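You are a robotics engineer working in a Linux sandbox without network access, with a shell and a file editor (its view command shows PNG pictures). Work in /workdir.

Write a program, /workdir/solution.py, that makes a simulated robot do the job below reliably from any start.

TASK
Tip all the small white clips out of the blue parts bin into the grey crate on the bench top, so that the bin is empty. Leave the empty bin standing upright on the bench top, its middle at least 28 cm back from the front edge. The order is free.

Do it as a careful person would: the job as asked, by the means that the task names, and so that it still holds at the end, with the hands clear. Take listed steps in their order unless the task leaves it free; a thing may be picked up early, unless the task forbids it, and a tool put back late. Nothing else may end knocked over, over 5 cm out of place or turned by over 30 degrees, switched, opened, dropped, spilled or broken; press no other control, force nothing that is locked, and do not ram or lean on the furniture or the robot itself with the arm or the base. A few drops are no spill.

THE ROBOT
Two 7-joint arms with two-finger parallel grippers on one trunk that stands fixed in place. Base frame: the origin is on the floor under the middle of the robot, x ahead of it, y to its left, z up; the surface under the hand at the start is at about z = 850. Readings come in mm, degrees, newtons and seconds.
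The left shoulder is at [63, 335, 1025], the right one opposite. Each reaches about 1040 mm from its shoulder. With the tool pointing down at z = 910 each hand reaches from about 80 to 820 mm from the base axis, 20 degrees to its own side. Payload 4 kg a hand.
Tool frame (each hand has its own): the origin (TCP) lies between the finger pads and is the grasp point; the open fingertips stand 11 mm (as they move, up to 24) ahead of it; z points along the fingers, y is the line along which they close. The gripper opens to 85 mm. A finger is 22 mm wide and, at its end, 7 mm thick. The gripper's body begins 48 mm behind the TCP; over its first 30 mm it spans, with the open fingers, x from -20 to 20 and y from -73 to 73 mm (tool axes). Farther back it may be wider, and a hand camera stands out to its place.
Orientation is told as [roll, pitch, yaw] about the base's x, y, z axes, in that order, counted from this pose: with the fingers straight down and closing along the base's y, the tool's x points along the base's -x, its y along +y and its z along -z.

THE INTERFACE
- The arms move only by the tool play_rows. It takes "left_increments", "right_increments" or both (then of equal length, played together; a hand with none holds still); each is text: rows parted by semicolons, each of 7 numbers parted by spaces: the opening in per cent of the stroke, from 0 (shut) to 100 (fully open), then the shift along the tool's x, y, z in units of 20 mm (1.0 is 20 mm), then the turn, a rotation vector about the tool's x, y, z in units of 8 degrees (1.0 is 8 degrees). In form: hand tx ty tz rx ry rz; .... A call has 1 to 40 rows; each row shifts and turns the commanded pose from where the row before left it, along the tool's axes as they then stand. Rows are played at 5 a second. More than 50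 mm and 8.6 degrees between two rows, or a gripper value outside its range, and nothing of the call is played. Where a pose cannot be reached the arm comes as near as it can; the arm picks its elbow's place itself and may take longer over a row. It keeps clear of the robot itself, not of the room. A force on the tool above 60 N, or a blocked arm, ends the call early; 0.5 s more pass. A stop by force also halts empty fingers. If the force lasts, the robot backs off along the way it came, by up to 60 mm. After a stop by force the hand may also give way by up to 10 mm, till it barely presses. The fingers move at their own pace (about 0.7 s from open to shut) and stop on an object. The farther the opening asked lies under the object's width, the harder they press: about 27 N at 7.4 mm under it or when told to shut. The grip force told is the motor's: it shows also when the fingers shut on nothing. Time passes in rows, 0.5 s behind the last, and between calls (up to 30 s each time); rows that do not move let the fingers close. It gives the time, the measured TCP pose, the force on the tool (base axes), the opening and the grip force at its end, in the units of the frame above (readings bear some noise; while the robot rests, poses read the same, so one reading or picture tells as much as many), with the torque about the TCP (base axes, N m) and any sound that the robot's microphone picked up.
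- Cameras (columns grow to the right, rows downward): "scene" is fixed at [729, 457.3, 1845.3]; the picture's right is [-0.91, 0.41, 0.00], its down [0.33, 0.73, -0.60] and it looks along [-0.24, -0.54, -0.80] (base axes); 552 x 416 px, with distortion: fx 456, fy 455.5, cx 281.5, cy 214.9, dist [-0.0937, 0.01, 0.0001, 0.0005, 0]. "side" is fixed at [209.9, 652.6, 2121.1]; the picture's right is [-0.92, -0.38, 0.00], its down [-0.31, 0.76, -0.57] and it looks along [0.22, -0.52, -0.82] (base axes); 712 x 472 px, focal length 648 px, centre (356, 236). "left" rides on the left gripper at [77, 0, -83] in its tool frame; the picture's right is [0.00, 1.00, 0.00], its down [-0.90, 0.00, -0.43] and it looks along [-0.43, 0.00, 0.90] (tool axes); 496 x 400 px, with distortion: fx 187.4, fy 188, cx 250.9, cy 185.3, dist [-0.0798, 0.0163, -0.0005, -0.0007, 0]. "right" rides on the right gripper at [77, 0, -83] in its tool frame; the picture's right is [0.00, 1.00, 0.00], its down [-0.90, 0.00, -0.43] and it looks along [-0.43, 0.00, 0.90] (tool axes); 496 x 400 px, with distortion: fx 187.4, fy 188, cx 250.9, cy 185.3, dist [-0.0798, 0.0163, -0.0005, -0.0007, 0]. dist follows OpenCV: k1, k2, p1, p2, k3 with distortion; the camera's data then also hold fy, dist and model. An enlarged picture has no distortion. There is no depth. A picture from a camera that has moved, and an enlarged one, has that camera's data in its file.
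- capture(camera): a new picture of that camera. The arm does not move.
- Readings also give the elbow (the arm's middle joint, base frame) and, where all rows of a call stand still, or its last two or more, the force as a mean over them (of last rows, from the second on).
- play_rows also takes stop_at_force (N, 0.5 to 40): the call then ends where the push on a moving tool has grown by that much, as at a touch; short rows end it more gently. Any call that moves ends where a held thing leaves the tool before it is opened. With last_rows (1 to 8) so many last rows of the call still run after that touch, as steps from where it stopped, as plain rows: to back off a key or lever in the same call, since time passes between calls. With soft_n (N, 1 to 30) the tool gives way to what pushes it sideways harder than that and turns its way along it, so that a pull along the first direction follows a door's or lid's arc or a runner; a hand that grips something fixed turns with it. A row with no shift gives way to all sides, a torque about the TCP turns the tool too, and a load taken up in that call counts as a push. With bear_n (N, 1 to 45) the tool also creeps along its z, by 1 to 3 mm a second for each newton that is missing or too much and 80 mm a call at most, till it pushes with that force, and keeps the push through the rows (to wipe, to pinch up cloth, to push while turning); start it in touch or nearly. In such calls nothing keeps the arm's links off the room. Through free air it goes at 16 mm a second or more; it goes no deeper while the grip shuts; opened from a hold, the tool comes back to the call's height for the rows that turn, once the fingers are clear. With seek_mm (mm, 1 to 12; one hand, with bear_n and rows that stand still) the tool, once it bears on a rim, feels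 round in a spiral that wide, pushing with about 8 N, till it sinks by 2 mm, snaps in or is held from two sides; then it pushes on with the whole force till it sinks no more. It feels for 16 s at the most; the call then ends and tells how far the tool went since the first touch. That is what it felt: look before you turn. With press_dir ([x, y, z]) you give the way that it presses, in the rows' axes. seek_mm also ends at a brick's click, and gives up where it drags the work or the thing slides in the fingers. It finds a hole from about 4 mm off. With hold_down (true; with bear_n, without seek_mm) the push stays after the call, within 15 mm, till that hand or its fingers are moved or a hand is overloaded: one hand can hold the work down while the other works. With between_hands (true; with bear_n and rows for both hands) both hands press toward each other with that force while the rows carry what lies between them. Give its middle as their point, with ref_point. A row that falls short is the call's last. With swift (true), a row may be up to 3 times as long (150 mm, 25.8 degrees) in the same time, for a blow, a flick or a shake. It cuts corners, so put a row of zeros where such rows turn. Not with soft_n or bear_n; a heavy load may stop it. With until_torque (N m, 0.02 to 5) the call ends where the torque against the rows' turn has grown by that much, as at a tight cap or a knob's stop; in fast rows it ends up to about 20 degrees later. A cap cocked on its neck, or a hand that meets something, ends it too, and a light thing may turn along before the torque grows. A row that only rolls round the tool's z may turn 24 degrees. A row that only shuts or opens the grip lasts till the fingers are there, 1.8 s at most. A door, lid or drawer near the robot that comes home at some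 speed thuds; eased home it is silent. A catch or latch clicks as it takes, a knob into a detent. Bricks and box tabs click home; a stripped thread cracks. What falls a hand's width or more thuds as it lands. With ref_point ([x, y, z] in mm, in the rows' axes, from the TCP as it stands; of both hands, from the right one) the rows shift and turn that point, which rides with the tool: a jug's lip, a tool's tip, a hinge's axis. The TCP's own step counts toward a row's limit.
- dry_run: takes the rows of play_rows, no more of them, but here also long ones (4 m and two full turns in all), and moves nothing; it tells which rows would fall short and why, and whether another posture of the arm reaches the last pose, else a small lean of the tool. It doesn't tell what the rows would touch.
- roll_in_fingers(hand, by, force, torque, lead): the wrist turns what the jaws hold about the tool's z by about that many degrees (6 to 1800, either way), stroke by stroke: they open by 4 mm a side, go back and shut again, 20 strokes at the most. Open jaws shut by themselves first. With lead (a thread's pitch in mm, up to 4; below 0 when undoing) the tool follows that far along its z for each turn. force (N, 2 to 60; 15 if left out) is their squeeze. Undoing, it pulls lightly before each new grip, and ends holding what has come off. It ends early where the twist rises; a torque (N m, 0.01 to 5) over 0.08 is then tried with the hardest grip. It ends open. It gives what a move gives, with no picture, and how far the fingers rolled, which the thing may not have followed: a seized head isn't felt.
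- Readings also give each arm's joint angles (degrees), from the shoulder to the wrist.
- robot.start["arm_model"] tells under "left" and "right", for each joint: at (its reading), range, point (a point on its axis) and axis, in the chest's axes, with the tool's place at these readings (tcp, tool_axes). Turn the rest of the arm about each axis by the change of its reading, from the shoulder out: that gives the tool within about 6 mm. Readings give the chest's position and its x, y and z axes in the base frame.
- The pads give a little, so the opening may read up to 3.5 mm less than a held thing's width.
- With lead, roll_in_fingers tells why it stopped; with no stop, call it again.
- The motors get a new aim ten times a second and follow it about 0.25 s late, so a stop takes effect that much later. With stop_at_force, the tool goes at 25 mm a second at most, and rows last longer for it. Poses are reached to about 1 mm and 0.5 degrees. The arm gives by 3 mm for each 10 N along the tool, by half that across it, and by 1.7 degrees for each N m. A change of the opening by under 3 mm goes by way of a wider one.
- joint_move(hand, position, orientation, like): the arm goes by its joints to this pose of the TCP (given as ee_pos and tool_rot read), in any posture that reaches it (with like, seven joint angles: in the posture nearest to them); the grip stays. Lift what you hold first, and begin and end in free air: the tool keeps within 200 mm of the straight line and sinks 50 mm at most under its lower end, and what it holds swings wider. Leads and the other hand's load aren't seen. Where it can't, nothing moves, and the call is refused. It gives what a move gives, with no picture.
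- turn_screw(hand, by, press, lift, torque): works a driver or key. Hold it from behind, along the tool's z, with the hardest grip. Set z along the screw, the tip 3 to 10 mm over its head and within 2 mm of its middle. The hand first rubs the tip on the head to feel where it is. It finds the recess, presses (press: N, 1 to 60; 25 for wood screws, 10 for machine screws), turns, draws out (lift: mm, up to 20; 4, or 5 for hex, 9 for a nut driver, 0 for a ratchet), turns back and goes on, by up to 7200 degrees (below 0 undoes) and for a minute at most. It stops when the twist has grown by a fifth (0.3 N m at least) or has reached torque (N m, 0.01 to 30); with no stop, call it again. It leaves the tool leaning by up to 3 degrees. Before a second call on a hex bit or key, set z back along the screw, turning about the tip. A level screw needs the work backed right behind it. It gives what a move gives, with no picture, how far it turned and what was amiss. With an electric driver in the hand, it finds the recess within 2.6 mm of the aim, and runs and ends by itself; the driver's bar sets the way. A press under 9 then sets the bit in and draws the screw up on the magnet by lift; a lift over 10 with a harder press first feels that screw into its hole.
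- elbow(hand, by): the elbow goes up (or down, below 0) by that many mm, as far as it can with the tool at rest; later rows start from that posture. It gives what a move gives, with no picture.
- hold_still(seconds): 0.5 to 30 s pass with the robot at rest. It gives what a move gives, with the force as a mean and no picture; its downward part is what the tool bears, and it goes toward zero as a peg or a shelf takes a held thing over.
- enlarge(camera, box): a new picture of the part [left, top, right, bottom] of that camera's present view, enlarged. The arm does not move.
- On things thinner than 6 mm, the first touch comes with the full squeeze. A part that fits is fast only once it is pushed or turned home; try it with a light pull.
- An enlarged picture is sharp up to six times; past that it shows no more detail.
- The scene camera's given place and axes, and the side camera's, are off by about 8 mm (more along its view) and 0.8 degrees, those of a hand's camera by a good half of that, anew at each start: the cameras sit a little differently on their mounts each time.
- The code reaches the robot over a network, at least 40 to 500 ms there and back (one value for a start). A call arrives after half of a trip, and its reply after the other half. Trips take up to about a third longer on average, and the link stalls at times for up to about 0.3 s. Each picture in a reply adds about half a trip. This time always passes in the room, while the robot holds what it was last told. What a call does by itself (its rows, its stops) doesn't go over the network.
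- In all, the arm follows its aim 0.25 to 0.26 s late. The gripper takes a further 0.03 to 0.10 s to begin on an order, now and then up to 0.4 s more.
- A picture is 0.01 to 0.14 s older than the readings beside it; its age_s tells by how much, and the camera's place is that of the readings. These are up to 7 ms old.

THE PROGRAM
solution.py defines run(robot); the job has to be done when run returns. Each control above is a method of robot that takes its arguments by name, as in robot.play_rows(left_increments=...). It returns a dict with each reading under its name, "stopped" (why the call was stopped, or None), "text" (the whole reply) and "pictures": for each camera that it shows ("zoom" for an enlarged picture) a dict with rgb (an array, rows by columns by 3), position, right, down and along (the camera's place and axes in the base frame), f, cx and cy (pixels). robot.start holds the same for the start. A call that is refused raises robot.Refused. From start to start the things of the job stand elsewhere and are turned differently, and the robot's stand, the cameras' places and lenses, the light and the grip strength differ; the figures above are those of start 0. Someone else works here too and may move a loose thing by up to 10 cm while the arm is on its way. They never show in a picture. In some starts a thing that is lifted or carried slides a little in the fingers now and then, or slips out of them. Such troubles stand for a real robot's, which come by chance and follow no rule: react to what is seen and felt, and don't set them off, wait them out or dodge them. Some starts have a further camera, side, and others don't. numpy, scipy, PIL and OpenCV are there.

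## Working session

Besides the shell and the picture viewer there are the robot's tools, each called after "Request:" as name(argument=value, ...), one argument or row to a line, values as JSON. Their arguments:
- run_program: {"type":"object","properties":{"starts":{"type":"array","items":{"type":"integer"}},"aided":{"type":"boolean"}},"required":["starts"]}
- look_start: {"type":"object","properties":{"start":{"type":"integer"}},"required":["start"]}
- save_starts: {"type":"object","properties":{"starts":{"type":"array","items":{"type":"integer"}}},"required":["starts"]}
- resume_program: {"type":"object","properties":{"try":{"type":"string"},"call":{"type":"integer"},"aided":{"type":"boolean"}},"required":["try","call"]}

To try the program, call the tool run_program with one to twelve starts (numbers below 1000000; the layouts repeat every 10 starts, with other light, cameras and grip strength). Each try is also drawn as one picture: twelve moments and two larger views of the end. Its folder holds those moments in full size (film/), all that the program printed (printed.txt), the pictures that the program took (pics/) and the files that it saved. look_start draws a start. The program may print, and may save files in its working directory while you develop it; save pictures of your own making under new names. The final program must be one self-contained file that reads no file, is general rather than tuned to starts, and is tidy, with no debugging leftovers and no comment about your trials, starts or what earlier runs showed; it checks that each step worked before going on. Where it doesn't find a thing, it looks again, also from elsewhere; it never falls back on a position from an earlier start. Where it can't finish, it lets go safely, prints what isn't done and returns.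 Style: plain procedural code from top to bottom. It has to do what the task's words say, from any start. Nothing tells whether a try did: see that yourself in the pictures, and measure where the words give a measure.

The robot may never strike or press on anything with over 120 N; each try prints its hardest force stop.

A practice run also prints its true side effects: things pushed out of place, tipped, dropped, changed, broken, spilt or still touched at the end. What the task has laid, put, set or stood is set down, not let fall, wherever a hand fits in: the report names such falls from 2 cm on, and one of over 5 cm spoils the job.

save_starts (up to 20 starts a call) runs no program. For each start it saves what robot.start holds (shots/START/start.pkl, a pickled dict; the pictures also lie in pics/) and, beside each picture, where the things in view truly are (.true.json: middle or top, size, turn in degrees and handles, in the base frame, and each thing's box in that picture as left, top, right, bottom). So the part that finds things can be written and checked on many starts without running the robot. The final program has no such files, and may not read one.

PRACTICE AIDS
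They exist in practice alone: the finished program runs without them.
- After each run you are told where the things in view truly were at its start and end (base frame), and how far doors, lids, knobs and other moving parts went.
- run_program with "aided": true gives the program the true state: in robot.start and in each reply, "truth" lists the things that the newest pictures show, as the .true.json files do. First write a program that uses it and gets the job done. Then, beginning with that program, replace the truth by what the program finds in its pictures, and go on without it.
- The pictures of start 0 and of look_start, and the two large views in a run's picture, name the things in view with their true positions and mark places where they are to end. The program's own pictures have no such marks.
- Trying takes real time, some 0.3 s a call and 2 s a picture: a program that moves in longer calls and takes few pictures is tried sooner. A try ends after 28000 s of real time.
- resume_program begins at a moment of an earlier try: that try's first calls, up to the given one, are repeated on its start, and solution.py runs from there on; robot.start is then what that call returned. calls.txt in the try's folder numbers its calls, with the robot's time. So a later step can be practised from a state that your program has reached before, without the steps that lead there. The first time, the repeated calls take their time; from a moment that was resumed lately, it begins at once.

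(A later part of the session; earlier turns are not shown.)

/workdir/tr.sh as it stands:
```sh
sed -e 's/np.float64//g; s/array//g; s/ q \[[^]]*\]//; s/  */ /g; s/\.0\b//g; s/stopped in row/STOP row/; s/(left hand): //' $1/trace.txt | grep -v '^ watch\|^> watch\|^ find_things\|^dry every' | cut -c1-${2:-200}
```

Request:
run_program(
  starts=[6,9,11,12,13,14,15,17,18,20],
  aided=true,
)

```text
start 6: the program ran to its end; ended at 256 s after 109 calls; force stops 0; side effects: none; picture: runs/008_start6/film.png
truly, at the start (base frame, mm): clips bin middle [564.0, 142.0, 912.0], turned -83.0 degrees; grey crate middle [650.0, -230.0, 910.0], turned -90.0 degrees; white trim clip middle [458.0, 191.0, 861.0], turned -114.0 degrees; white trim clip middle [476.0, 160.0, 861.0], turned 64.0 degrees; white trim clip middle [495.0, 195.0, 861.0], turned 161.0 degrees; white trim clip middle [510.0, 159.0, 861.0], turned -90.0 degrees; white trim clip middle [480.0, 182.0, 861.0], turned 28.0 degrees; white trim clip middle [480.0, 116.0, 861.0], turned 16.0 degrees; white trim clip middle [529.0, 185.0, 861.0], turned 42.0 degrees; white trim clip middle [512.0, 132.0, 861.0], turned 85.0 degrees; white trim clip middle [488.0, 145.0, 861.0], turned 164.0 degrees; checking bench top [720.0, 20.0, 850.0], turned -90.0 degrees
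truly, at the end (base frame, mm): clips bin middle [557.0, 185.0, 912.0], turned -99.0 degrees; grey crate middle [650.0, -230.0, 910.0], turned -90.0 degrees; white trim clip middle [578.0, 169.0, 865.0], turned -95.0 degrees; white trim clip middle [445.0, 150.0, 861.0], turned -165.0 degrees; white trim clip middle [600.0, 234.0, 861.0], turned -53.0 degrees; white trim clip middle [505.0, 208.0, 865.0], turned -57.0 degrees; white trim clip middle [456.0, 220.0, 861.0], turned 8.0 degrees; white trim clip middle [551.0, 187.0, 861.0], turned 51.0 degrees; white trim clip middle [600.0, 208.0, 861.0], turned -102.0 degrees; white trim clip middle [517.0, 218.0, 861.0], turned 6.0 degrees; white trim clip middle [545.0, 240.0, 865.0], turned 76.0 degrees; checking bench top [720.0, 20.0, 850.0], turned -90.0 degrees
The bin had moved, was missed or left the fingers.
The bin had moved, was missed or left the fingers.
The bin had moved, was missed or left the fingers.
The bin had moved, was missed or left the fingers.
The bin had moved, was missed or left the fingers.
The bin had moved, was missed or left the fingers.
The bin had moved, was missed or left the fingers.
The bin had moved, was missed or left the fingers.
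Not done: the bin is not seen to be empty.

start 9: the program ran to its end; ended at 151 s after 61 calls; force stops 0; side effects: clip bin was dropped, not set down; picture: runs/008_start9/film.png
truly, at the start (base frame, mm): clips bin middle [668.0, 66.0, 912.0], turned 67.0 degrees; grey crate middle [528.0, -262.0, 910.0], turned -7.0 degrees; white trim clip middle [735.0, -30.0, 861.0], turned 36.0 degrees; white trim clip middle [735.0, 6.0, 861.0], turned -147.0 degrees; white trim clip middle [701.0, -15.0, 861.0], turned -49.0 degrees; white trim clip middle [706.0, 24.0, 861.0], turned 60.0 degrees; white trim clip middle [721.0, -11.0, 861.0], turned 177.0 degrees; white trim clip middle [754.0, 46.0, 861.0], turned 165.0 degrees; white trim clip middle [676.0, 11.0, 861.0], turned -168.0 degrees; white trim clip middle [718.0, 48.0, 861.0], turned -125.0 degrees; white trim clip middle [733.0, 25.0, 861.0], turned -46.0 degrees; checking bench top [720.0, 70.0, 850.0], turned -90.0 degrees
truly, at the end (base frame, mm): clips bin middle [653.0, 83.0, 912.0], turned 49.0 degrees; grey crate middle [528.0, -263.0, 910.0], turned -7.0 degrees; white trim clip middle [489.0, -207.0, 861.0], turned 78.0 degrees; white trim clip middle [387.0, -330.0, 861.0], turned 170.0 degrees; white trim clip middle [525.0, -310.0, 861.0], turned 119.0 degrees; white trim clip middle [586.0, -262.0, 861.0], turned -25.0 degrees; white trim clip middle [441.0, -374.0, 861.0], turned -93.0 degrees; white trim clip middle [544.0, -218.0, 861.0], turned 81.0 degrees; white trim clip middle [358.0, -361.0, 861.0], turned 35.0 degrees; white trim clip middle [565.0, -313.0, 861.0], turned 4.0 degrees; white trim clip middle [373.0, -252.0, 861.0], turned 177.0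 degrees; checking bench top [720.0, 70.0, 850.0], turned -90.0 degrees
The bin had moved, was missed or left the fingers.
The bin had moved, was missed or left the fingers.
Done: the bin is empty and stands 406 mm from the front edge.

start 11: the program ran to its end; ended at 138 s after 60 calls; force stops 0; side effects: none; picture: runs/008_start11/film.png
truly, at the start (base frame, mm): clips bin middle [589.0, 259.0, 912.0], turned 79.0 degrees; grey crate middle [654.0, -187.0, 910.0], turned 82.0 degrees; white trim clip middle [675.0, 180.0, 861.0], turned 48.0 degrees; white trim clip middle [668.0, 215.0, 861.0], turned -134.0 degrees; white trim clip middle [638.0, 187.0, 861.0], turned -37.0 degrees; white trim clip middle [635.0, 226.0, 861.0], turned 73.0 degrees; white trim clip middle [657.0, 195.0, 861.0], turned -170.0 degrees; white trim clip middle [677.0, 258.0, 861.0], turned 178.0 degrees; white trim clip middle [609.0, 208.0, 861.0], turned -156.0 degrees; white trim clip middle [642.0, 252.0, 861.0], turned -112.0 degrees; white trim clip middle [661.0, 233.0, 861.0], turned -34.0 degrees; checking bench top [770.0, 70.0, 850.0], turned -90.0 degrees
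truly, at the end (base frame, mm): clips bin middle [649.0, 234.0, 912.0], turned 78.0 degrees; grey crate middle [654.0, -187.0, 910.0], turned 82.0 degrees; white trim clip middle [793.0, -33.0, 861.0], turned -9.0 degrees; white trim clip middle [752.0, -241.0, 865.0], turned 132.0 degrees; white trim clip middle [661.0, -218.0, 865.0], turned -40.0 degrees; white trim clip middle [747.0, -115.0, 861.0], turned 157.0 degrees; white trim clip middle [627.0, -43.0, 861.0], turned 41.0 degrees; white trim clip middle [711.0, -221.0, 861.0], turned -176.0 degrees; white trim clip middle [723.0, -97.0, 861.0], turned -8.0 degrees; white trim clip middle [771.0, -86.0, 865.0], turned 113.0 degrees; white trim clip middle [648.0, -74.0, 861.0], turned -104.0 degrees; checking bench top [770.0, 70.0, 850.0], turned -90.0 degrees
The bin had moved, was missed or left the fingers.
The bin had moved, was missed or left the fingers.
Done: the bin is empty and stands 353 mm from the front edge.

start 12: the program ran to its end; ended at 108 s after 45 calls; force stops 0; side effects: none; picture: runs/008_start12/film.png
truly, at the start (base frame, mm): clips bin middle [650.0, 209.0, 912.0], turned 111.0 degrees; grey crate middle [625.0, -182.0, 910.0], turned 130.0 degrees; white trim clip middle [765.0, 186.0, 861.0], turned 80.0 degrees; white trim clip middle [740.0, 212.0, 861.0], turned -103.0 degrees; white trim clip middle [730.0, 173.0, 861.0], turned -5.0 degrees; white trim clip middle [706.0, 205.0, 861.0], turned 104.0 degrees; white trim clip middle [741.0, 190.0, 861.0], turned -139.0 degrees; white trim clip middle [725.0, 254.0, 861.0], turned -151.0 degrees; white trim clip middle [694.0, 175.0, 861.0], turned -124.0 degrees; white trim clip middle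 [699.0, 231.0, 861.0], turned -81.0 degrees; white trim clip middle [725.0, 224.0, 861.0], turned -2.0 degrees; checking bench top [770.0, 70.0, 850.0], turned -90.0 degrees
truly, at the end (base frame, mm): clips bin middle [642.0, 231.0, 912.0], turned 86.0 degrees; grey crate middle [625.0, -182.0, 910.0], turned 130.0 degrees; white trim clip middle [598.0, -267.0, 861.0], turned -92.0 degrees; white trim clip middle [745.0, -235.0, 861.0], turned 179.0 degrees; white trim clip middle [661.0, -51.0, 861.0], turned -136.0 degrees; white trim clip middle [646.0, -209.0, 861.0], turned -52.0 degrees; white trim clip middle [633.0, -34.0, 865.0], turned 14.0 degrees; white trim clip middle [790.0, -240.0, 865.0], turned -86.0 degrees; white trim clip middle [685.0, -124.0, 861.0], turned -72.0 degrees; white trim clip middle [640.0, -105.0, 861.0], turned -110.0 degrees; white trim clip middle [763.0, -157.0, 861.0], turned -53.0 degrees; checking bench top [770.0, 70.0, 850.0], turned -90.0 degrees
The bin had moved, was missed or left the fingers.
Done: the bin is empty and stands 345 mm from the front edge.

start 13: the program ran to its end; ended at 92 s after 32 calls; force stops 0; side effects: none; picture: runs/008_start13/film.png
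truly, at the start (base frame, mm): clips bin middle [589.0, 166.0, 912.0], turned 105.0 degrees; grey crate middle [582.0, -233.0, 910.0], turned 10.0 degrees; white trim clip middle [701.0, 132.0, 861.0], turned 74.0 degrees; white trim clip middle [679.0, 161.0, 861.0], turned -108.0 degrees; white trim clip middle [665.0, 123.0, 861.0], turned -11.0 degrees; white trim clip middle [645.0, 157.0, 861.0], turned 98.0 degrees; white trim clip middle [678.0, 138.0, 861.0], turned -144.0 degrees; white trim clip middle [668.0, 204.0, 861.0], turned -156.0 degrees; white trim clip middle [629.0, 128.0, 861.0], turned -130.0 degrees; white trim clip middle [640.0, 183.0, 861.0], turned -86.0 degrees; white trim clip middle [665.0, 174.0, 861.0], turned -8.0 degrees; checking bench top [770.0, 70.0, 850.0], turned -90.0 degrees
truly, at the end (base frame, mm): clips bin middle [647.0, 126.0, 912.0], turned 80.0 degrees; grey crate middle [582.0, -233.0, 910.0], turned 10.0 degrees; white trim clip middle [651.0, -220.0, 861.0], turned -128.0 degrees; white trim clip middle [560.0, -160.0, 861.0], turned -76.0 degrees; white trim clip middle [658.0, -301.0, 861.0], turned 86.0 degrees; white trim clip middle [655.0, -270.0, 861.0], turned -1.0 degrees; white trim clip middle [700.0, -173.0, 861.0], turned -56.0 degrees; white trim clip middle [658.0, -200.0, 861.0], turned 104.0 degrees; white trim clip middle [586.0, -155.0, 861.0], turned -127.0 degrees; white trim clip middle [527.0, -293.0, 861.0], turned 159.0 degrees; white trim clip middle [599.0, -143.0, 861.0], turned 165.0 degrees; checking bench top [770.0, 70.0, 850.0], turned -90.0 degrees
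Done: the bin is empty and stands 350 mm from the front edge.

start 14: the program ran to its end; ended at 93 s after 32 calls; force stops 0; side effects: none; picture: runs/008_start14/film.png
truly, at the start (base frame, mm): clips bin middle [665.0, 194.0, 912.0], turned 90.0 degrees; grey crate middle [611.0, -146.0, 910.0], turned -109.0 degrees; white trim clip middle [764.0, 132.0, 861.0], turned 59.0 degrees; white trim clip middle [750.0, 165.0, 861.0], turned -124.0 degrees; white trim clip middle [727.0, 132.0, 861.0], turned -26.0 degrees; white trim clip middle [716.0, 170.0, 861.0], turned 83.0 degrees; white trim clip middle [744.0, 144.0, 861.0], turned -160.0 degrees; white trim clip middle [752.0, 209.0, 861.0], turned -172.0 degrees; white trim clip middle [694.0, 147.0, 861.0], turned -145.0 degrees; white trim clip middle [718.0, 197.0, 861.0], turned -102.0 degrees; white trim clip middle [740.0, 181.0, 861.0], turned -23.0 degrees; checking bench top [770.0, 20.0, 850.0], turned -90.0 degrees
truly, at the end (base frame, mm): clips bin middle [643.0, 258.0, 912.0], turned 91.0 degrees; grey crate middle [611.0, -146.0, 910.0], turned -109.0 degrees; white trim clip middle [701.0, -115.0, 861.0], turned 44.0 degrees; white trim clip middle [712.0, -100.0, 865.0], turned -79.0 degrees; white trim clip middle [753.0, -92.0, 861.0], turned 144.0 degrees; white trim clip middle [610.0, 27.0, 861.0], turned 8.0 degrees; white trim clip middle [656.0, 17.0, 861.0], turned -106.0 degrees; white trim clip middle [570.0, -98.0, 865.0], turned 57.0 degrees; white trim clip middle [611.0, -62.0, 865.0], turned 104.0 degrees; white trim clip middle [724.0, -86.0, 861.0], turned 78.0 degrees; white trim clip middle [740.0, -32.0, 865.0], turned 91.0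 degrees; checking bench top [770.0, 20.0, 850.0], turned -90.0 degrees
Done: the bin is empty and stands 352 mm from the front edge.

start 15: the program ran to its end; ended at 195 s after 107 calls; force stops 0; side effects: none; picture: runs/008_start15/film.png
truly, at the start (base frame, mm): clips bin middle [554.0, 171.0, 912.0], turned -65.0 degrees; grey crate middle [569.0, -229.0, 910.0], turned 99.0 degrees; white trim clip middle [438.0, 186.0, 861.0], turned -97.0 degrees; white trim clip middle [464.0, 162.0, 861.0], turned 81.0 degrees; white trim clip middle [472.0, 201.0, 861.0], turned 178.0 degrees; white trim clip middle [498.0, 171.0, 861.0], turned -72.0 degrees; white trim clip middle [462.0, 184.0, 861.0], turned 45.0 degrees; white trim clip middle [482.0, 121.0, 861.0], turned 33.0 degrees; white trim clip middle [508.0, 201.0, 861.0], turned 59.0 degrees; white trim clip middle [507.0, 146.0, 861.0], turned 103.0 degrees; white trim clip middle [480.0, 151.0, 861.0], turned -179.0 degrees; checking bench top [770.0, 20.0, 850.0], turned -90.0 degrees
truly, at the end (base frame, mm): clips bin middle [554.0, 171.0, 912.0], turned -65.0 degrees; grey crate middle [569.0, -229.0, 910.0], turned 99.0 degrees; white trim clip middle [438.0, 186.0, 861.0], turned -97.0 degrees; white trim clip middle [464.0, 162.0, 861.0], turned 81.0 degrees; white trim clip middle [472.0, 201.0, 861.0], turned 178.0 degrees; white trim clip middle [498.0, 171.0, 861.0], turned -72.0 degrees; white trim clip middle [462.0, 184.0, 861.0], turned 45.0 degrees; white trim clip middle [482.0, 121.0, 861.0], turned 33.0 degrees; white trim clip middle [508.0, 201.0, 861.0], turned 59.0 degrees; white trim clip middle [507.0, 146.0, 861.0], turned 103.0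 degrees; white trim clip middle [480.0, 151.0, 861.0], turned -179.0 degrees; checking bench top [770.0, 20.0, 850.0], turned -90.0 degrees
The bin had moved, was missed or left the fingers.
The bin had moved, was missed or left the fingers.
The bin had moved, was missed or left the fingers.
The bin had moved, was missed or left the fingers.
The bin had moved, was missed or left the fingers.
The bin had moved, was missed or left the fingers.
The bin had moved, was missed or left the fingers.
The bin had moved, was missed or left the fingers.
Not done: the bin is not seen to be empty.

start 17: the program ran to its end; ended at 128 s after 48 calls; force stops 0; side effects: none; picture: runs/008_start17/film.png
truly, at the start (base frame, mm): clips bin middle [495.0, 234.0, 912.0], turned -114.0 degrees; grey crate middle [584.0, -145.0, 910.0], turned 47.0 degrees; white trim clip middle [429.0, 330.0, 861.0], turned -145.0 degrees; white trim clip middle [428.0, 295.0, 861.0], turned 33.0 degrees; white trim clip middle [463.0, 315.0, 861.0], turned 130.0 degrees; white trim clip middle [458.0, 276.0, 861.0], turned -121.0 degrees; white trim clip middle [443.0, 311.0, 861.0], turned -3.0 degrees; white trim clip middle [410.0, 255.0, 861.0], turned -15.0 degrees; white trim clip middle [487.0, 288.0, 861.0], turned 11.0 degrees; white trim clip middle [445.0, 253.0, 861.0], turned 55.0 degrees; white trim clip middle [431.0, 275.0, 861.0], turned 133.0 degrees; checking bench top [720.0, 120.0, 850.0], turned -90.0 degrees
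truly, at the end (base frame, mm): clips bin middle [594.0, 287.0, 912.0], turned -104.0 degrees; grey crate middle [584.0, -145.0, 910.0], turned 47.0 degrees; white trim clip middle [600.0, -30.0, 861.0], turned -48.0 degrees; white trim clip middle [646.0, -187.0, 865.0], turned -102.0 degrees; white trim clip middle [496.0, -75.0, 861.0], turned -17.0 degrees; white trim clip middle [608.0, 51.0, 865.0], turned 28.0 degrees; white trim clip middle [616.0, -114.0, 865.0], turned 159.0 degrees; white trim clip middle [780.0, -88.0, 861.0], turned 59.0 degrees; white trim clip middle [664.0, 10.0, 865.0], turned -113.0 degrees; white trim clip middle [666.0, -17.0, 861.0], turned 104.0 degrees; checking bench top [720.0, 120.0, 850.0], turned -90.0 degrees
The bin had moved, was missed or left the fingers.
Done: the bin is empty and stands 350 mm from the front edge.

start 18: the program ran to its end; ended at 94 s after 32 calls; force stops 0; side effects: none; picture: runs/008_start18/film.png
truly, at the start (base frame, mm): clips bin middle [623.0, 297.0, 912.0], turned -124.0 degrees; grey crate middle [701.0, -79.0, 910.0], turned 78.0 degrees; white trim clip middle [576.0, 404.0, 861.0], turned -155.0 degrees; white trim clip middle [569.0, 369.0, 861.0], turned 22.0 degrees; white trim clip middle [607.0, 382.0, 861.0], turned 120.0 degrees; white trim clip middle [594.0, 345.0, 861.0], turned -131.0 degrees; white trim clip middle [586.0, 383.0, 861.0], turned -14.0 degrees; white trim clip middle [543.0, 333.0, 861.0], turned -26.0 degrees; white trim clip middle [625.0, 352.0, 861.0], turned 1.0 degrees; white trim clip middle [577.0, 324.0, 861.0], turned 44.0 degrees; white trim clip middle [568.0, 349.0, 861.0], turned 123.0 degrees; checking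 bench top [820.0, 70.0, 850.0], turned -90.0 degrees
truly, at the end (base frame, mm): clips bin middle [691.0, 318.0, 912.0], turned -124.0 degrees; grey crate middle [701.0, -79.0, 910.0], turned 78.0 degrees; white trim clip middle [825.0, 58.0, 861.0], turned 51.0 degrees; white trim clip middle [667.0, -37.0, 861.0], turned 43.0 degrees; white trim clip middle [612.0, 72.0, 861.0], turned -90.0 degrees; white trim clip middle [667.0, -78.0, 861.0], turned -19.0 degrees; white trim clip middle [647.0, -35.0, 861.0], turned -169.0 degrees; white trim clip middle [691.0, 83.0, 861.0], turned -82.0 degrees; white trim clip middle [728.0, 89.0, 861.0], turned -147.0 degrees; white trim clip middle [748.0, -42.0, 861.0], turned -113.0 degrees; white trim clip middle [597.0, 15.0, 861.0], turned -124.0 degrees; checking bench top [820.0, 70.0, 850.0], turned -90.0 degrees
Done: the bin is empty and stands 348 mm from the front edge.

start 20: the program ran to its end; ended at 109 s after 45 calls; force stops 0; side effects: none; picture: runs/008_start20/film.png
truly, at the start (base frame, mm): clips bin middle [508.0, 194.0, 912.0], turned 67.0 degrees; grey crate middle [532.0, -212.0, 910.0], turned 146.0 degrees; white trim clip middle [575.0, 98.0, 861.0], turned 36.0 degrees; white trim clip middle [575.0, 134.0, 861.0], turned -147.0 degrees; white trim clip middle [541.0, 113.0, 861.0], turned -49.0 degrees; white trim clip middle [546.0, 152.0, 861.0], turned 60.0 degrees; white trim clip middle [561.0, 117.0, 861.0], turned 177.0 degrees; white trim clip middle [594.0, 174.0, 861.0], turned 165.0 degrees; white trim clip middle [516.0, 140.0, 861.0], turned -168.0 degrees; white trim clip middle [558.0, 176.0, 861.0], turned -125.0 degrees; white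 trim clip middle [573.0, 153.0, 861.0], turned -46.0 degrees; checking bench top [720.0, 20.0, 850.0], turned -90.0 degrees
truly, at the end (base frame, mm): clips bin middle [593.0, 142.0, 912.0], turned 67.0 degrees; grey crate middle [532.0, -212.0, 910.0], turned 146.0 degrees; white trim clip middle [470.0, -281.0, 861.0], turned -14.0 degrees; white trim clip middle [386.0, -197.0, 861.0], turned -2.0 degrees; white trim clip middle [591.0, -232.0, 861.0], turned -84.0 degrees; white trim clip middle [459.0, -227.0, 861.0], turned 60.0 degrees; white trim clip middle [392.0, -236.0, 861.0], turned -120.0 degrees; white trim clip middle [562.0, -223.0, 861.0], turned -92.0 degrees; white trim clip middle [399.0, -260.0, 861.0], turned -99.0 degrees; white trim clip middle [585.0, -342.0, 861.0], turned -44.0 degrees; white trim clip middle [479.0, -223.0, 869.0], turned 88.0 degrees; checking bench top [720.0, 20.0, 850.0], turned -90.0 degrees
truly, parts that move: bench scale tare button slides from 0 (shut) to 2 (open) mm: -0 at the start, -0 to -0 on the way, -0 at the end
The bin had moved, was missed or left the fingers.
Done: the bin is empty and stands 345 mm from the front edge.
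```

```bash
cd /workdir; for s in 6 9 11 12 13 14 15 17 18 20; do echo -n "$s: "; python3 - <<E
import re
L=open('runs/008_start$s/trace.txt').read().split('> pick_up')[1:]
for part in L[:4]:
    part=part.split('   pick_up')[0]
    a=re.findall(r'bin_agreement (\S+)',part); e=re.findall(r"find_bin (.*)",part); w=re.findall(r' w (\S+)',part)
    print('[',a,re.sub(r"array|np.float64|'err', |[()]",'',e[0]) if e else '',' '.join(w[2:5]),']',end=' ')
print()
E
done; bash tr.sh runs/008_start9 215 | grep -v 'agreement\|find_crate' | tail -24
```

```text
6: [ ['0.94'] [7., 1.], 0.5 3.2 18.0 46.2 ] [ ['0.93'] [ 6., -4.], 178.0 47.0 47.0 85.3 ] [ ['0.94'] [  6., -12.], -180.0 46.9 46.9 85.4 ] [ ['0.94'] [  6., -12.], -180.0 47.1 47.1 85.3 ] 
9: [ ['0.96'] [29., 41.], -91.0 47.3 47.3 85.1 ] [ ['0.96'] [ 2., 11.], -1.0 2.7 2.7 0.0 ] [ ['0.87'] [2., 6.], 2.5 3.3 3.3 3.3 ] 
11: [ ['0.95'] [1., 5.], 0.0 3.4 0.1 47.0 ] [ ['0.92'] [-2.,  7.], 179.5 47.2 47.2 85.2 ] [ ['0.95'] [-5.,  5.], -1.0 2.9 2.9 2.9 ] 
12: [ ['0.97'] [2., 2.], -179.5 47.1 47.1 85.2 ] [ ['0.91'] [5., 7.], -4.5 3.1 3.1 3.1 ] 
13: [ ['0.95'] [-2.,  2.], -0.0 2.6 2.6 2.6 ] 
14: [ ['0.97'] [-6.,  2.], 1.0 3.3 3.3 3.3 ] 
15: [ ['0.95'] [18., 52.], -89.5 47.2 47.2 85.0 ] [ ['0.94'] [20., 53.], -89.5 46.9 46.9 85.2 ] [ ['0.95'] [20., 54.], -90.0 47.1 47.1 85.1 ] [ ['0.94'] [19., 53.], -89.5 47.2 47.2 85.2 ] 
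17: [ ['0.97'] [9., 2.], 0.0 3.0 3.0 0.0 ] [ ['0.96'] [-4.,  7.], -0.5 3.3 2.7 2.7 ] 
18: [ ['0.97'] [-10.,   3.], 1.0 2.7 2.7 2.7 ] 
20: [ ['0.95'] [-0., -3.], 179.5 47.2 47.2 85.2 ] [ ['0.94'] [6., 4.], -0.5 2.7 2.7 2.7 ] 
> pour
 best_paths (5, 'of', 20)
play_rows 103.3 tcp [ 590. -149. 1214.] w 3.3 Fz -3.8 ('bin', [585, -122, 1130], 16, 65, 'rel', [[-35, 72, 38], [57, 72, 106]]) 
play_rows 110.8 tcp [ 461. -276. 1133.] w 3.3 Fz -3.4 ('bin', [512, -210, 1105], -115, 125, 'rel', [[-30, 73, 40], [66, 72, 102]]) thud, thud, thud, thud 
play_rows 116.8 tcp [ 719. 76. 1105.] w 3.3 Fz -3.6 ('bin', [675, 20, 1047], 49, 8, 'rel', [[-34, 72, 46], [63, 71, 105]]) 
 pour True
> set_down
 best_paths (166, 'of', 177)
play_rows 119.7 tcp [ 703. 135. 1025.] w 3.3 Fz -3.6 ('bin', [657, 79, 968], 49, 8, 'rel', [[-35, 72, 46], [64, 71, 106]]) 
play_rows 122.8 tcp [703. 136. 984.] w 2.7 Fz -1.8 ('bin', [657, 80, 926], 49, 6, 'rel', [[-36, 72, 47], [60, 72, 109]]) STOP row 12 the force on the tool changed by as much as was asked; the commanded pose now lies
play_rows 125.4 tcp [703. 136. 968.] w 3.4 Fz 7.5 ('bin', [653, 82, 912], 49, 0, 'rel', [[-39, 73, 42], [51, 73, 113]]) 
play_rows 128 tcp [703. 136. 967.] w 46.8 Fz 1.1 ('bin', [653, 83, 912], 49, 0, 'rel', [[-39, 71, 42], [51, 71, 113]]) 
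play_rows 129.9 tcp [ 625. 205. 1075.] w 46.8 Fz 0.1 ('bin', [653, 83, 912], 49, 0, 'rel', [[-26, 76, 189], [63, 75, 261]]) 
play_rows 130.7 tcp [ 627. 205. 1080.] w 84.9 Fz 0.8 ('bin', [653, 83, 912], 49, 0, 'rel', [[-30, 74, 193], [59, 74, 264]]) 
 lower True
 set_down None
> inspect_bin
 find_bin ('err', ([9., 6.]), (-0.5))
 shows_clips False
 inspect_bin True
joint_move 136.4 tcp [ 369. 71. 1231.] w 84.9 Fz 0.3 ('bin', [653, 83, 912], 49, 0, 'rel', [[-283, 11, 320], [-369, -64, 317]]) 
joint_move 150.8 tcp [ 370. 71. 1231.] w 84.9 Fz 0 ('bin', [653, 83, 912], 49, 0, 'rel', [[-283, 13, 319], [-369, -61, 317]]) 
> find_things
 find_bin ('err', ([ 8., -7.]), (1))
```

```bash
cd /workdir && for s in 9 11 17 6; do echo "== $s"; bash tr.sh runs/008_start$s 235 | grep -B8 'pick_up False' | grep 'play_rows' | grep -B1 -A0 ' w [0-9]\.\| w [0-9] \| w 18' | head -5; done; grep -n -i 'slip\|drop\|left the' runs/008_start9/calls.txt | head; head -30 runs/008_start9/calls.txt | cut -c1-110 | tail -14
```

```text
== 9
play_rows 35.8 tcp [ 591. 22. 1095.] w 85.1 Fz 0 ('bin', [668, 66, 912], 67, 0, 'rel', [[-12, -73, 189], [96, -75, 225]]) 
play_rows 63.9 tcp [640. 1. 946.] w 2.7 Fz 3.8 ('bin', [669, 67, 913], 67, 0, 'rel', [[-12, -72, 31], [96, -73, 68]]) 
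play_rows 65.9 tcp [ 641. 1. 1014.] w 2.7 Fz -3.5 ('bin', [670, 65, 943], 66, 3, 'rel', [[-23, -72, 66], [85, -71, 101]]) 
play_rows 67.4 tcp [ 643. -0. 1096.] w 0 Fz 0.3 ('bin', [659, 11, 916], 50, 2, 'rel', [[-53, -15, 173], [51, 18, 208]]) thud 
== 11
play_rows 27.4 tcp [477. 288. 935.] w 46.9 Fz 0.4 ('bin', [589, 259, 912], 79, 0, 'rel', [[7, -116, 23], [6, -231, 20]]) 
play_rows 29.4 tcp [478. 290. 936.] w 3.4 Fz 0.7 ('bin', [589, 259, 913], 79, 0, 'rel', [[9, -115, 24], [8, -229, 24]]) 
play_rows 31.4 tcp [ 480. 290. 1006.] w 0.1 Fz 0.7 ('bin', [593, 258, 912], 79, 0, 'rel', [[10, -118, 94], [10, -232, 91]]) 
== 17
play_rows 33.1 tcp [463. 172. 936.] w 3 Fz 0.4 ('bin', [495, 236, 913], -114, 0, 'rel', [[4, -72, 23], [-110, -72, 21]]) 
play_rows 35.3 tcp [ 463. 174. 1006.] w 3 Fz -4.4 ('bin', [495, 238, 981], -113, 2, 'rel', [[4, -72, 24], [-110, -72, 23]]) 
play_rows 36.6 tcp [ 464. 171. 1084.] w 0 Fz -1 ('bin', [471, 159, 913], -102, 0, 'rel', [[11, 9, 171], [-101, 31, 169]]) 
== 6
play_rows 32.9 tcp [551. 221. 945.] w 47.3 Fz -0.4 ('bin', [564, 142, 912], -83, 0, 'rel', [[-7, 80, 33], [-114, 83, -9]]) 
play_rows 35 tcp [553. 220. 945.] w 3.2 Fz 3 ('bin', [563, 148, 913], -84, 0, 'rel', [[-9, 72, 32], [-116, 72, -9]]) 
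play_rows 37.2 tcp [ 554. 220. 1014.] w 18 Fz -4 ('bin', [566, 172, 941], -79, 24, 'rel', [[-18, 50, 71], [-126, 61, 30]]) 
17 56.4 s joint_move
18 56.5 s capture
19 56.7 s capture
20 58.2 s play_rows
21 62.0 s play_rows
22 62.1 s capture
23 62.3 s capture
24 63.9 s play_rows
25 65.9 s play_rows
26 67.4 s play_rows
27 68.8 s play_rows
28 69.8 s play_rows
29 71.1 s play_rows
30 80.0 s joint_move
```

```bash
cd /workdir && wc -l main.py trace.py && sed -n 1,380p main.py
```

```text
  723 main.py
   53 trace.py
  776 total
"""Tip the clips out of the blue parts bin into the grey crate, then stand the bin well back on the bench.

One hand carries the bin by a wall; the other stands aside and watches with its camera.
Poses are 4 x 4 matrices in the base frame, in mm and degrees. The bin's frame lies in the middle of its
underside with x toward its low wall, the bench's frame on its front edge with x pointing back.
A grip is the pose of the tool in the bin's frame.
"""
import itertools

import cv2
import numpy as np
from numpy.linalg import inv, norm
from scipy import ndimage
from scipy.spatial.transform import Rotation

BENCH_Z = 850.0
BENCH_DEPTH = 780.0
SHELF_DEPTH, SHELF_HEIGHT = 510.0, 420.0    # the lower front edge of the shelf, in the bench's frame
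BIN = np.array([235.0, 150.0, 125.0])
LOW_WALL = 65.0
CRATE = np.array([400.0, 300.0, 120.0])

AIMED_DEPTH = 340.0         # the bin's middle is set down at least this far from the front edge
ACCEPTED_DEPTH = 300.0      # the 280 mm asked for, with room for the error of measuring
CARRY_HEIGHT = 150.0        # of the bin's underside, clear of the crate's rim
HOVER = 160.0               # how far behind its grip the tool stands to look into the bin
TILTS = np.arange(0.0, 126.0, 5.0)
SPOUTS = {0: (117, 0, 65), 45: (117, 50, 65), 75: (85, 73, 110)}    # where the clips leave, for each way of tipping
BRINK = 13                  # up to this one of the tilts the clips stay in the bin
SHUT, AJAR, OPEN = 0, 55, 100
ROUNDS = 8

HANDS = ("left", "right")
SIDE = {"left": 1, "right": -1}
UP = np.array([0.0, 0.0, 1.0])
DOWN = np.diag([-1.0, 1.0, -1.0])
# Spheres (x, y, z, radius) that cover the gripper and its camera, and the wrist, in the tool's frame.
GRIPPER = np.array([(0, 0, 0, 22), (0, 35, -45, 25), (0, -35, -45, 25), (0, 0, -85, 48), (82, 0, -95, 30),
                    (-45, 0, -95, 30), (0, 0, -135, 48)], float)
WRIST = np.array([(65, 0, -185, 45), (0, 0, -190, 48), (0, 0, -250, 48), (0, 0, -310, 55)], float)


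# Poses

def turn(axis, degrees):
    return Rotation.from_rotvec(np.multiply.outer(degrees, axis), degrees=True).as_matrix()


def frame(axes, place):
    pose = np.zeros(np.shape(axes)[:-2] + (4, 4))
    pose[..., :3, :3], pose[..., :3, 3], pose[..., 3, 3] = axes, place, 1
    return pose


def standing(x, y, yaw, z=BENCH_Z):
    return frame(turn(UP, yaw), [x, y, z])


def pointing(place, yaw, pitch):
    """The tool at this place, its fingers raised by pitch from straight down toward the heading yaw."""
    return frame(turn(UP, yaw) @ turn([0, -1, 0], pitch) @ DOWN, place)


def raised(pose, height):
    return standing(0, 0, 0, height) @ pose


def backed(tool, distance):
    return tool @ standing(0, 0, 0, -distance)


def apply(pose, points):
    return np.asarray(points) @ np.swapaxes(pose[..., :3, :3], -1, -2) + pose[..., None, :3, 3]


def heading(vector):
    return np.degrees(np.arctan2(vector[1], vector[0]))


def apart(a, b):
    """How far two poses differ, in mm, a degree counting as 3 mm."""
    angle = Rotation.from_matrix(np.swapaxes(a[..., :3, :3], -1, -2) @ b[..., :3, :3]).magnitude()
    return norm(a[..., :3, 3] - b[..., :3, 3], axis=-1) + 3 * np.degrees(angle)


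def depth_of(pose, bench):
    return (inv(bench) @ pose)[..., 0, 3]


def tool_pose(reply, hand):
    axes = Rotation.from_euler("xyz", reply[hand + "_tool_rot"], degrees=True).as_matrix() @ DOWN
    return frame(axes, reply[hand + "_ee_pos"])


def grid(xs, ys, z):
    return np.stack(np.broadcast_arrays(xs[:, None], ys, z), -1)


def bin_faces():
    l, w, h = BIN / [2, 2, 1]
    sides = [[(-l, y, 0), (l, y, 0), (l, y, h), (-l, y, h)] for y in (-w, w)]
    ends = [[(x, -w, 0), (x, w, 0), (x, w, top), (x, -w, top)] for x, top in ((-l, h), (l, LOW_WALL))]
    return np.array(sides + ends + [[(-l, -w, 0), (l, -w, 0), (l, w, 0), (-l, w, 0)]])


FACES = bin_faces()
EDGES = np.unique(np.linspace(FACES, np.roll(FACES, 1, 1), 7).reshape(-1, 3).round(), axis=0)
CELL = 5.0
CELLS = grid(np.arange(0.0, BENCH_DEPTH, CELL), np.arange(-900.0, 900.0, CELL), 0)


# The arms, for many postures at a time

def arm_of(start, hand):
    model, chest = start["arm_model"][hand], frame(np.transpose(start["chest axes"]), start["chest position"])
    axes = np.array(model["axis"]) @ chest[:3, :3].T
    tool = chest @ frame(np.transpose(model["tool_axes"]), model["tcp"])
    return dict(hand=hand, at=np.array(model["at"]), range=np.array(model["range"]).T, tool=tool,
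                points=apply(chest, model["point"]), axes=axes / norm(axes, axis=1, keepdims=True))


def forward(arm, postures):
    """The tool's poses, and a point on each joint's axis and that axis."""
    moved, points, axes = np.tile(np.eye(4), (len(postures), 1, 1)), [], []
    for point, axis, angles in zip(arm["points"], arm["axes"], (postures - arm["at"]).T):
        points.append(apply(moved, [point])[:, 0])
        axes.append(moved[:, :3, :3] @ axis)
        joint = turn(axis, angles)
        moved = moved @ frame(joint, point - joint @ point)
    return moved @ arm["tool"], np.stack(points, 1), np.stack(axes, 1)


def solve(arm, postures, tools, steps):
    """Move the postures toward the tool poses by damped least squares, easing them off the joints' ends."""
    low, high = arm["range"]
    for _ in range(steps):
        now, points, axes = forward(arm, postures)
        twist = Rotation.from_matrix(tools[:, :3, :3] @ now[:, :3, :3].swapaxes(1, 2)).as_rotvec()
        error = np.hstack([(tools - now)[:, :3, 3] / 300, twist])[..., None]
        rates = np.concatenate([np.cross(axes, now[:, None, :3, 3] - points) / 300, axes], 2)
        jacobian = rates.swapaxes(1, 2)
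        ease = 0.05 * np.radians(np.clip(postures, low + 25, high - 25) - postures)[..., None]
        change = rates @ np.linalg.solve(jacobian @ rates + 1e-3 * np.eye(6), error - jacobian @ ease) + ease
        change = np.degrees(change[..., 0])
        change *= 20 / np.maximum(np.abs(change).max(1, keepdims=True), 20)
        postures = np.clip(postures + change, low, high)
    return postures


def joint_room(arm, postures):
    return np.minimum(postures - arm["range"][0], arm["range"][1] - postures).min(-1)


def outside_of(box, points, size=CRATE):
    """How far the points lie outside a box, seen from above; below zero inside it."""
    beyond = np.abs(apply(inv(box), points)[..., :2]) - size[:2] / 2
    return norm(np.maximum(beyond, 0), axis=-1) + np.minimum(beyond.max(-1), 0)


def level_over(points, radii, crate):
    """The least height at which spheres keep a safe distance from the bench and the crate's walls."""
    gap = np.maximum(np.abs(outside_of(crate, points) + 11) - 41, 0)
    over_wall = np.where(gap <= radii, CARRY_HEIGHT + np.sqrt(np.maximum(radii ** 2 - gap ** 2, 0)), 0)
    return BENCH_Z + np.maximum(over_wall, 65 + radii)


def shelf_room(points, radii, bench, height=SHELF_HEIGHT):
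    local = apply(inv(bench), points)
    return np.hypot(np.maximum(SHELF_DEPTH - local[..., 0], 0), np.maximum(height - local[..., 2], 0)) - radii - 10


def arm_room(arm, postures, bench, crate):
    """The room left between the arm and the furniture. Only the gripper may go under the shelf."""
    tools, joints, _ = forward(arm, postures)
    forearm = np.linspace(joints[:, 3], joints[:, 5], 5, axis=1)
    points = np.hstack([apply(tools, GRIPPER[:, :3]), apply(tools, WRIST[:, :3]), forearm])
    radii = np.r_[GRIPPER[:, 3], WRIST[:, 3], [55] * 5]
    heights = np.where(np.arange(len(radii)) < len(GRIPPER), SHELF_HEIGHT, 0)
    below = points[..., 2] - level_over(points, radii, crate) + 20
    return np.minimum(below, shelf_room(points, radii, bench, heights)).min(1)


def postures_for(arm, posture, tool, bench, crate):
    """The distinct postures with the tool at this pose that the joints can swing to freely, the easiest first."""
    shapes = [(30, 10, 0), (-20, 35, -55), (55, -45, 65)]
    seeds = np.array([posture] + [(*shape, 75, 0, 90, roll) for shape in shapes for roll in (-120, 0, 120)], float)
    tools = np.tile(tool, (len(seeds), 1, 1))
    reached = solve(arm, seeds, tools, 35)
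    reached = reached[apart(forward(arm, reached)[0], tools) < 2]
    effort = np.abs(reached - posture)[:, :6].max(1) / 10 - np.minimum(joint_room(arm, reached), 20)
    kept = []
    for end in reached[effort.argsort()]:
        way = np.linspace(posture, end, 12)[1:]
        high = forward(arm, way)[0][:, 2, 3].min() > BENCH_Z + BIN[2] + 60
        if high and arm_room(arm, way, bench, crate).min() > 5 and all(np.abs(end - k).max() > 25 for k in kept):
            kept.append(end)
    return kept


def rate_paths(arm, postures, paths, grips, bench, crate, spare=0):
    """A mark for each path of the tool: high for easy joints, -inf if out of reach or with too little room to spare."""
    fine, ease, jump = True, 25.0, 0.0
    for tools in paths.swapaxes(0, 1):
        stride = apart(forward(arm, postures)[0], tools)
        before, postures = postures, solve(arm, postures, tools, 4)
        fine &= (apart(forward(arm, postures)[0], tools) < 3) & (arm_room(arm, postures, bench, crate) > spare)
        fine &= shelf_room(apply(tools @ inv(grips), EDGES), 0, bench).min(1) > spare
        ease = np.minimum(ease, joint_room(arm, postures))
        jump = np.maximum(jump, np.abs(postures - before).max(1) * 50 / np.maximum(stride, 50))
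    return np.where(fine & (jump < 22 - spare / 3) & (ease > spare / 2), ease - jump, -np.inf)


# Planning

def grip_on(wall, way, slant):
    """A grip on the middle of the top of the wall that faces this heading, slanted one way along it."""
    outward = turn(UP, wall)[:, 0]
    along = way * np.cross(UP, outward)
    sin, cos = np.sin(np.radians(slant)), np.cos(np.radians(slant))
    x, z = along * cos + UP * sin, along * sin - UP * cos
    return frame(np.c_[x, np.cross(z, x), z], outward * (BIN / 2 - 1.5) + UP * (BIN[2] - 39 * cos + 20 * sin))


def pour_path(upright, grip, lean, swing, crate):
    """The bin's poses from upright to tipped out, its spout low over the middle of the crate.

    It tips toward its own heading lean while it swings round the vertical, and stays above the rim up to the brink.
    """
    spout = np.array(SPOUTS[abs(lean)]) * [1, np.sign(lean), 1]
    axes = turn(UP, swing * np.minimum(TILTS / 100, 1)) @ upright[:3, :3] @ turn(turn(UP, lean)[:, 1], TILTS)
    aim = crate[:3, 3] - 30 * turn(UP, heading(axes[-1] @ UP))[:, 0]
    share = np.minimum(TILTS / 75, 1)[:, None]
    path = frame(axes, ((1 - share) * apply(upright, [spout]) + share * aim) * [1, 1, 0] - axes @ spout)
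    hand = np.vstack([GRIPPER, WRIST])
    points = apply(path, np.vstack([EDGES, apply(grip, hand[:, :3])]))
    levels = level_over(points, np.r_[np.zeros(len(EDGES)), hand[:, 3]], crate)
    levels[:BRINK + 1] = np.maximum(levels[:BRINK + 1], BENCH_Z + CARRY_HEIGHT)
    needed = (levels - points[..., 2]).max(1)
    path[:, 2, 3] += (needed - 3 * np.maximum(np.abs(TILTS - TILTS[:, None]) - 5, 0)).max(1)
    return path


def pours_for(hand, upright, grip, crate):
    """The ways to pour with this grip, away from the hand: the bin's paths and a cost for each."""
    paths, costs = [], []
    for lean in (0, 45, -45, 75, -75):
        if lean * grip[1, 3] > 30 * abs(lean):
            continue
        fingers = upright[:3, :3] @ turn(turn(UP, lean)[:, 1], TILTS[-1]) @ grip[:3, 2]
        for aim in range(-120, 1, 15):
            swing = (SIDE[hand] * aim - heading(fingers) + 180) % 360 - 180
            if abs(swing) <= 150:
                paths.append(pour_path(upright, grip, lean, swing, crate))
                costs.append((apply(paths[-1][-4], EDGES)[:, 2].min() - BENCH_Z) / 10 + abs(lean) / 20)
    return paths, costs


def choose_grip(arm, posture, bin_pose, bench, crate):
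    """The grip, and the posture to hover in, from which the arm pours best. None if there is none."""
    options = []
    for wall, way, slant in itertools.product((90, -90, 180), (1, -1), (0, 20, 40)):
        grip = grip_on(wall, way, slant)
        grasp = bin_pose @ grip
        lead = [backed(grasp, HOVER), backed(grasp, HOVER / 2), grasp, raised(grasp, CARRY_HEIGHT / 2)]
        hovers = postures_for(arm, posture, lead[0], bench, crate)
        if hovers:
            for (path, cost), hover in itertools.product(zip(*pours_for(arm["hand"], bin_pose, grip, crate)), hovers):
                options.append((hover, np.vstack([lead, path @ grip]), grip, cost + slant ** 2 / 120))
    if not options:
        return None
    hovers, paths, grips, costs = map(np.array, zip(*options))
    for spare in (15, 5):
        marks = rate_paths(arm, hovers, paths, grips, bench, crate, spare) - costs
        if np.isfinite(marks.max()):
            return grips[marks.argmax()], hovers[marks.argmax()]
    return None


def best_paths(arm, posture, paths, costs, grip, bench, crate):
    """Those of the tool's paths that the arm can follow from this posture, the best first."""
    if not paths:
        return []
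    marks = rate_paths(arm, np.tile(posture, (len(paths), 1)), np.array(paths), grip, bench, crate) - costs
    return [paths[i] for i in np.argsort(-marks) if np.isfinite(marks[i])]


def ways_down(held, grip, bare, bench, crate):
    """Paths of the tool that stand the held bin on the bench and leave it, and a cost for each.

    The best places are near, far enough from the edge, away from the crate and on bare bench top.
    """
    here = inv(bench) @ raised(held, BENCH_Z - held[2, 3])
    spots = np.array([standing(x, here[1, 3] + y, heading(here[:, 0]) + yaw, 0)
                      for x in np.arange(AIMED_DEPTH, AIMED_DEPTH + 81, 20)
                      for y in np.arange(-240, 241, 20) for yaw in (0, -25, 25)])
    points = apply(spots, grid(np.linspace(-135, 135, 28), np.linspace(-92, 92, 19), 0).reshape(-1, 3))
    cells = np.moveaxis((points - CELLS[0, 0])[..., :2] / CELL, -1, 0)
    cluttered = 1 - ndimage.map_coordinates(bare.astype(float), cells, order=0).mean(1)
    gap = outside_of(crate, apply(bench, points)).min(1)
    costs = 200 * cluttered + apart(spots, here) / 10 + np.maximum(60 - gap, 0) / 2
    chosen = [i for i in costs.argsort() if gap[i] > 25][:200]
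    paths = [[raised(tool, CARRY_HEIGHT), raised(tool, 65), tool, backed(tool, HOVER / 2), backed(tool, HOVER)]
             for tool in bench @ spots[chosen] @ grip]
    return paths, costs[chosen]


# Seeing

def view_of(picture, first):
    """A picture's brightness, blueness and projection, without distortion or the cast of its camera's first one."""
    colours = first["rgb"][..., :3].reshape(-1, 3).astype(np.float32)
    bright = colours[colours.mean(1) > np.percentile(colours.mean(1), 70)]
    lens = np.array([[picture["f"], 0, picture["cx"]], [0, picture.get("fy") or picture["f"], picture["cy"]], [0, 0, 1]])
    dist = np.zeros(5) if picture.get("dist") is None else np.array(picture["dist"], float)
    rgb = cv2.undistort(np.ascontiguousarray(picture["rgb"][..., :3]), lens, dist).astype(np.float32)
    rgb /= np.median(bright / bright.mean(1, keepdims=True), axis=0)
    rgb /= np.percentile(rgb.mean(2), 84)
    soft = cv2.GaussianBlur(rgb, (0, 0), 0.7)
    blue = (soft[..., 2] - soft[..., 0]) / (soft[..., 2] + soft[..., 0] + 0.08)
    axes, eye = np.array([picture["right"], picture["down"], picture["along"]]), np.array(picture["position"])
    return dict(rgb=rgb, grey=soft.mean(2), blue=blue, eye=eye, rays=lens @ axes)


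def sample(view, image, points, outside=0.0):
    """The image's values where a grid of points appears in the view."""
    seen = (points - view["eye"]) @ view["rays"].T
    pixels = np.where(seen[..., 2:] > 1, seen[..., :2] / np.maximum(seen[..., 2:], 1), -9).astype(np.float32)
    return cv2.remap(image, pixels, None, cv2.INTER_LINEAR, borderValue=(outside,) * 3)


def outline(view, faces):
    """The pixels that the faces cover, as a mask, and the part of the picture that it belongs to."""
    polygons = []
    for corners in (faces - view["eye"]) @ view["rays"].T:
        ahead = []
        for a, b in zip(corners, np.roll(corners, -1, 0)):
            if a[2] >= 8:
                ahead.append(a[:2] / a[2])
            if (a[2] >= 8) != (b[2] >= 8):
                ahead.append((a + (b - a) * (8 - a[2]) / (b[2] - a[2]))[:2] / 8)
        if ahead:
            polygons.append(np.array(ahead))
    pixels, size = np.vstack(polygons or [(0, 0)]), np.array(view["grey"].shape[::-1])
    low = np.clip(pixels.min(0) - 2, 0, size - 1).astype(int)
    high = np.clip(pixels.max(0) + 3, low + 1, size).astype(int)
    mask = np.zeros((high - low)[::-1], np.uint8)
    for polygon in polygons:
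        cv2.fillConvexPoly(mask, np.round((polygon - low) * 16).astype(np.int32), 1, cv2.LINE_8, 4)
    return mask, (slice(low[1], high[1]), slice(low[0], high[0]))


def climb(score, start, steps, halvings):
    """Pattern search for the greatest score near the start: that score and where it is."""
    at, moves = np.array(start, float), np.vstack([np.diag(steps), -np.diag(steps)]).astype(float)
    best = score(at)
    for _ in range(halvings):
        for _ in range(15):
            before = at
            for move in [*moves, None]:
                trial = 2 * at - before if move is None else at + move
                value = score(trial)
                if value > best:
                    best, at = value, trial
            if at is before:
                break
        moves /= 2
    return best, at


def find_bench(views):
    """The bench's frame, from the long step between the floor and the pale top. None if it doesn't show."""
    xs, best, bench = np.arange(80.0, 520.0, 2.0), 0.12, None
    for yaw in np.arange(-15, 15.1, 0.5):
        points = apply(standing(0, 0, yaw), grid(xs, np.arange(-450.0, 451.0, 10.0), 0))
        light = np.array([np.minimum(sample(view, view["rgb"][..., 2], points, np.nan), 1) ** 2 for view in views])
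        rise = np.clip(np.nan_to_num(light[:, 4:] - light[:, :-4]), -0.5, 0.5).mean((0, 2))
        rise = ndimage.gaussian_filter1d(rise, 1.5)
        if rise.max() > best:
            best, bench = rise.max(), standing(0, 0, yaw) @ standing(xs[rise.argmax() + 2], 0, 0, 0)
    return bench
```

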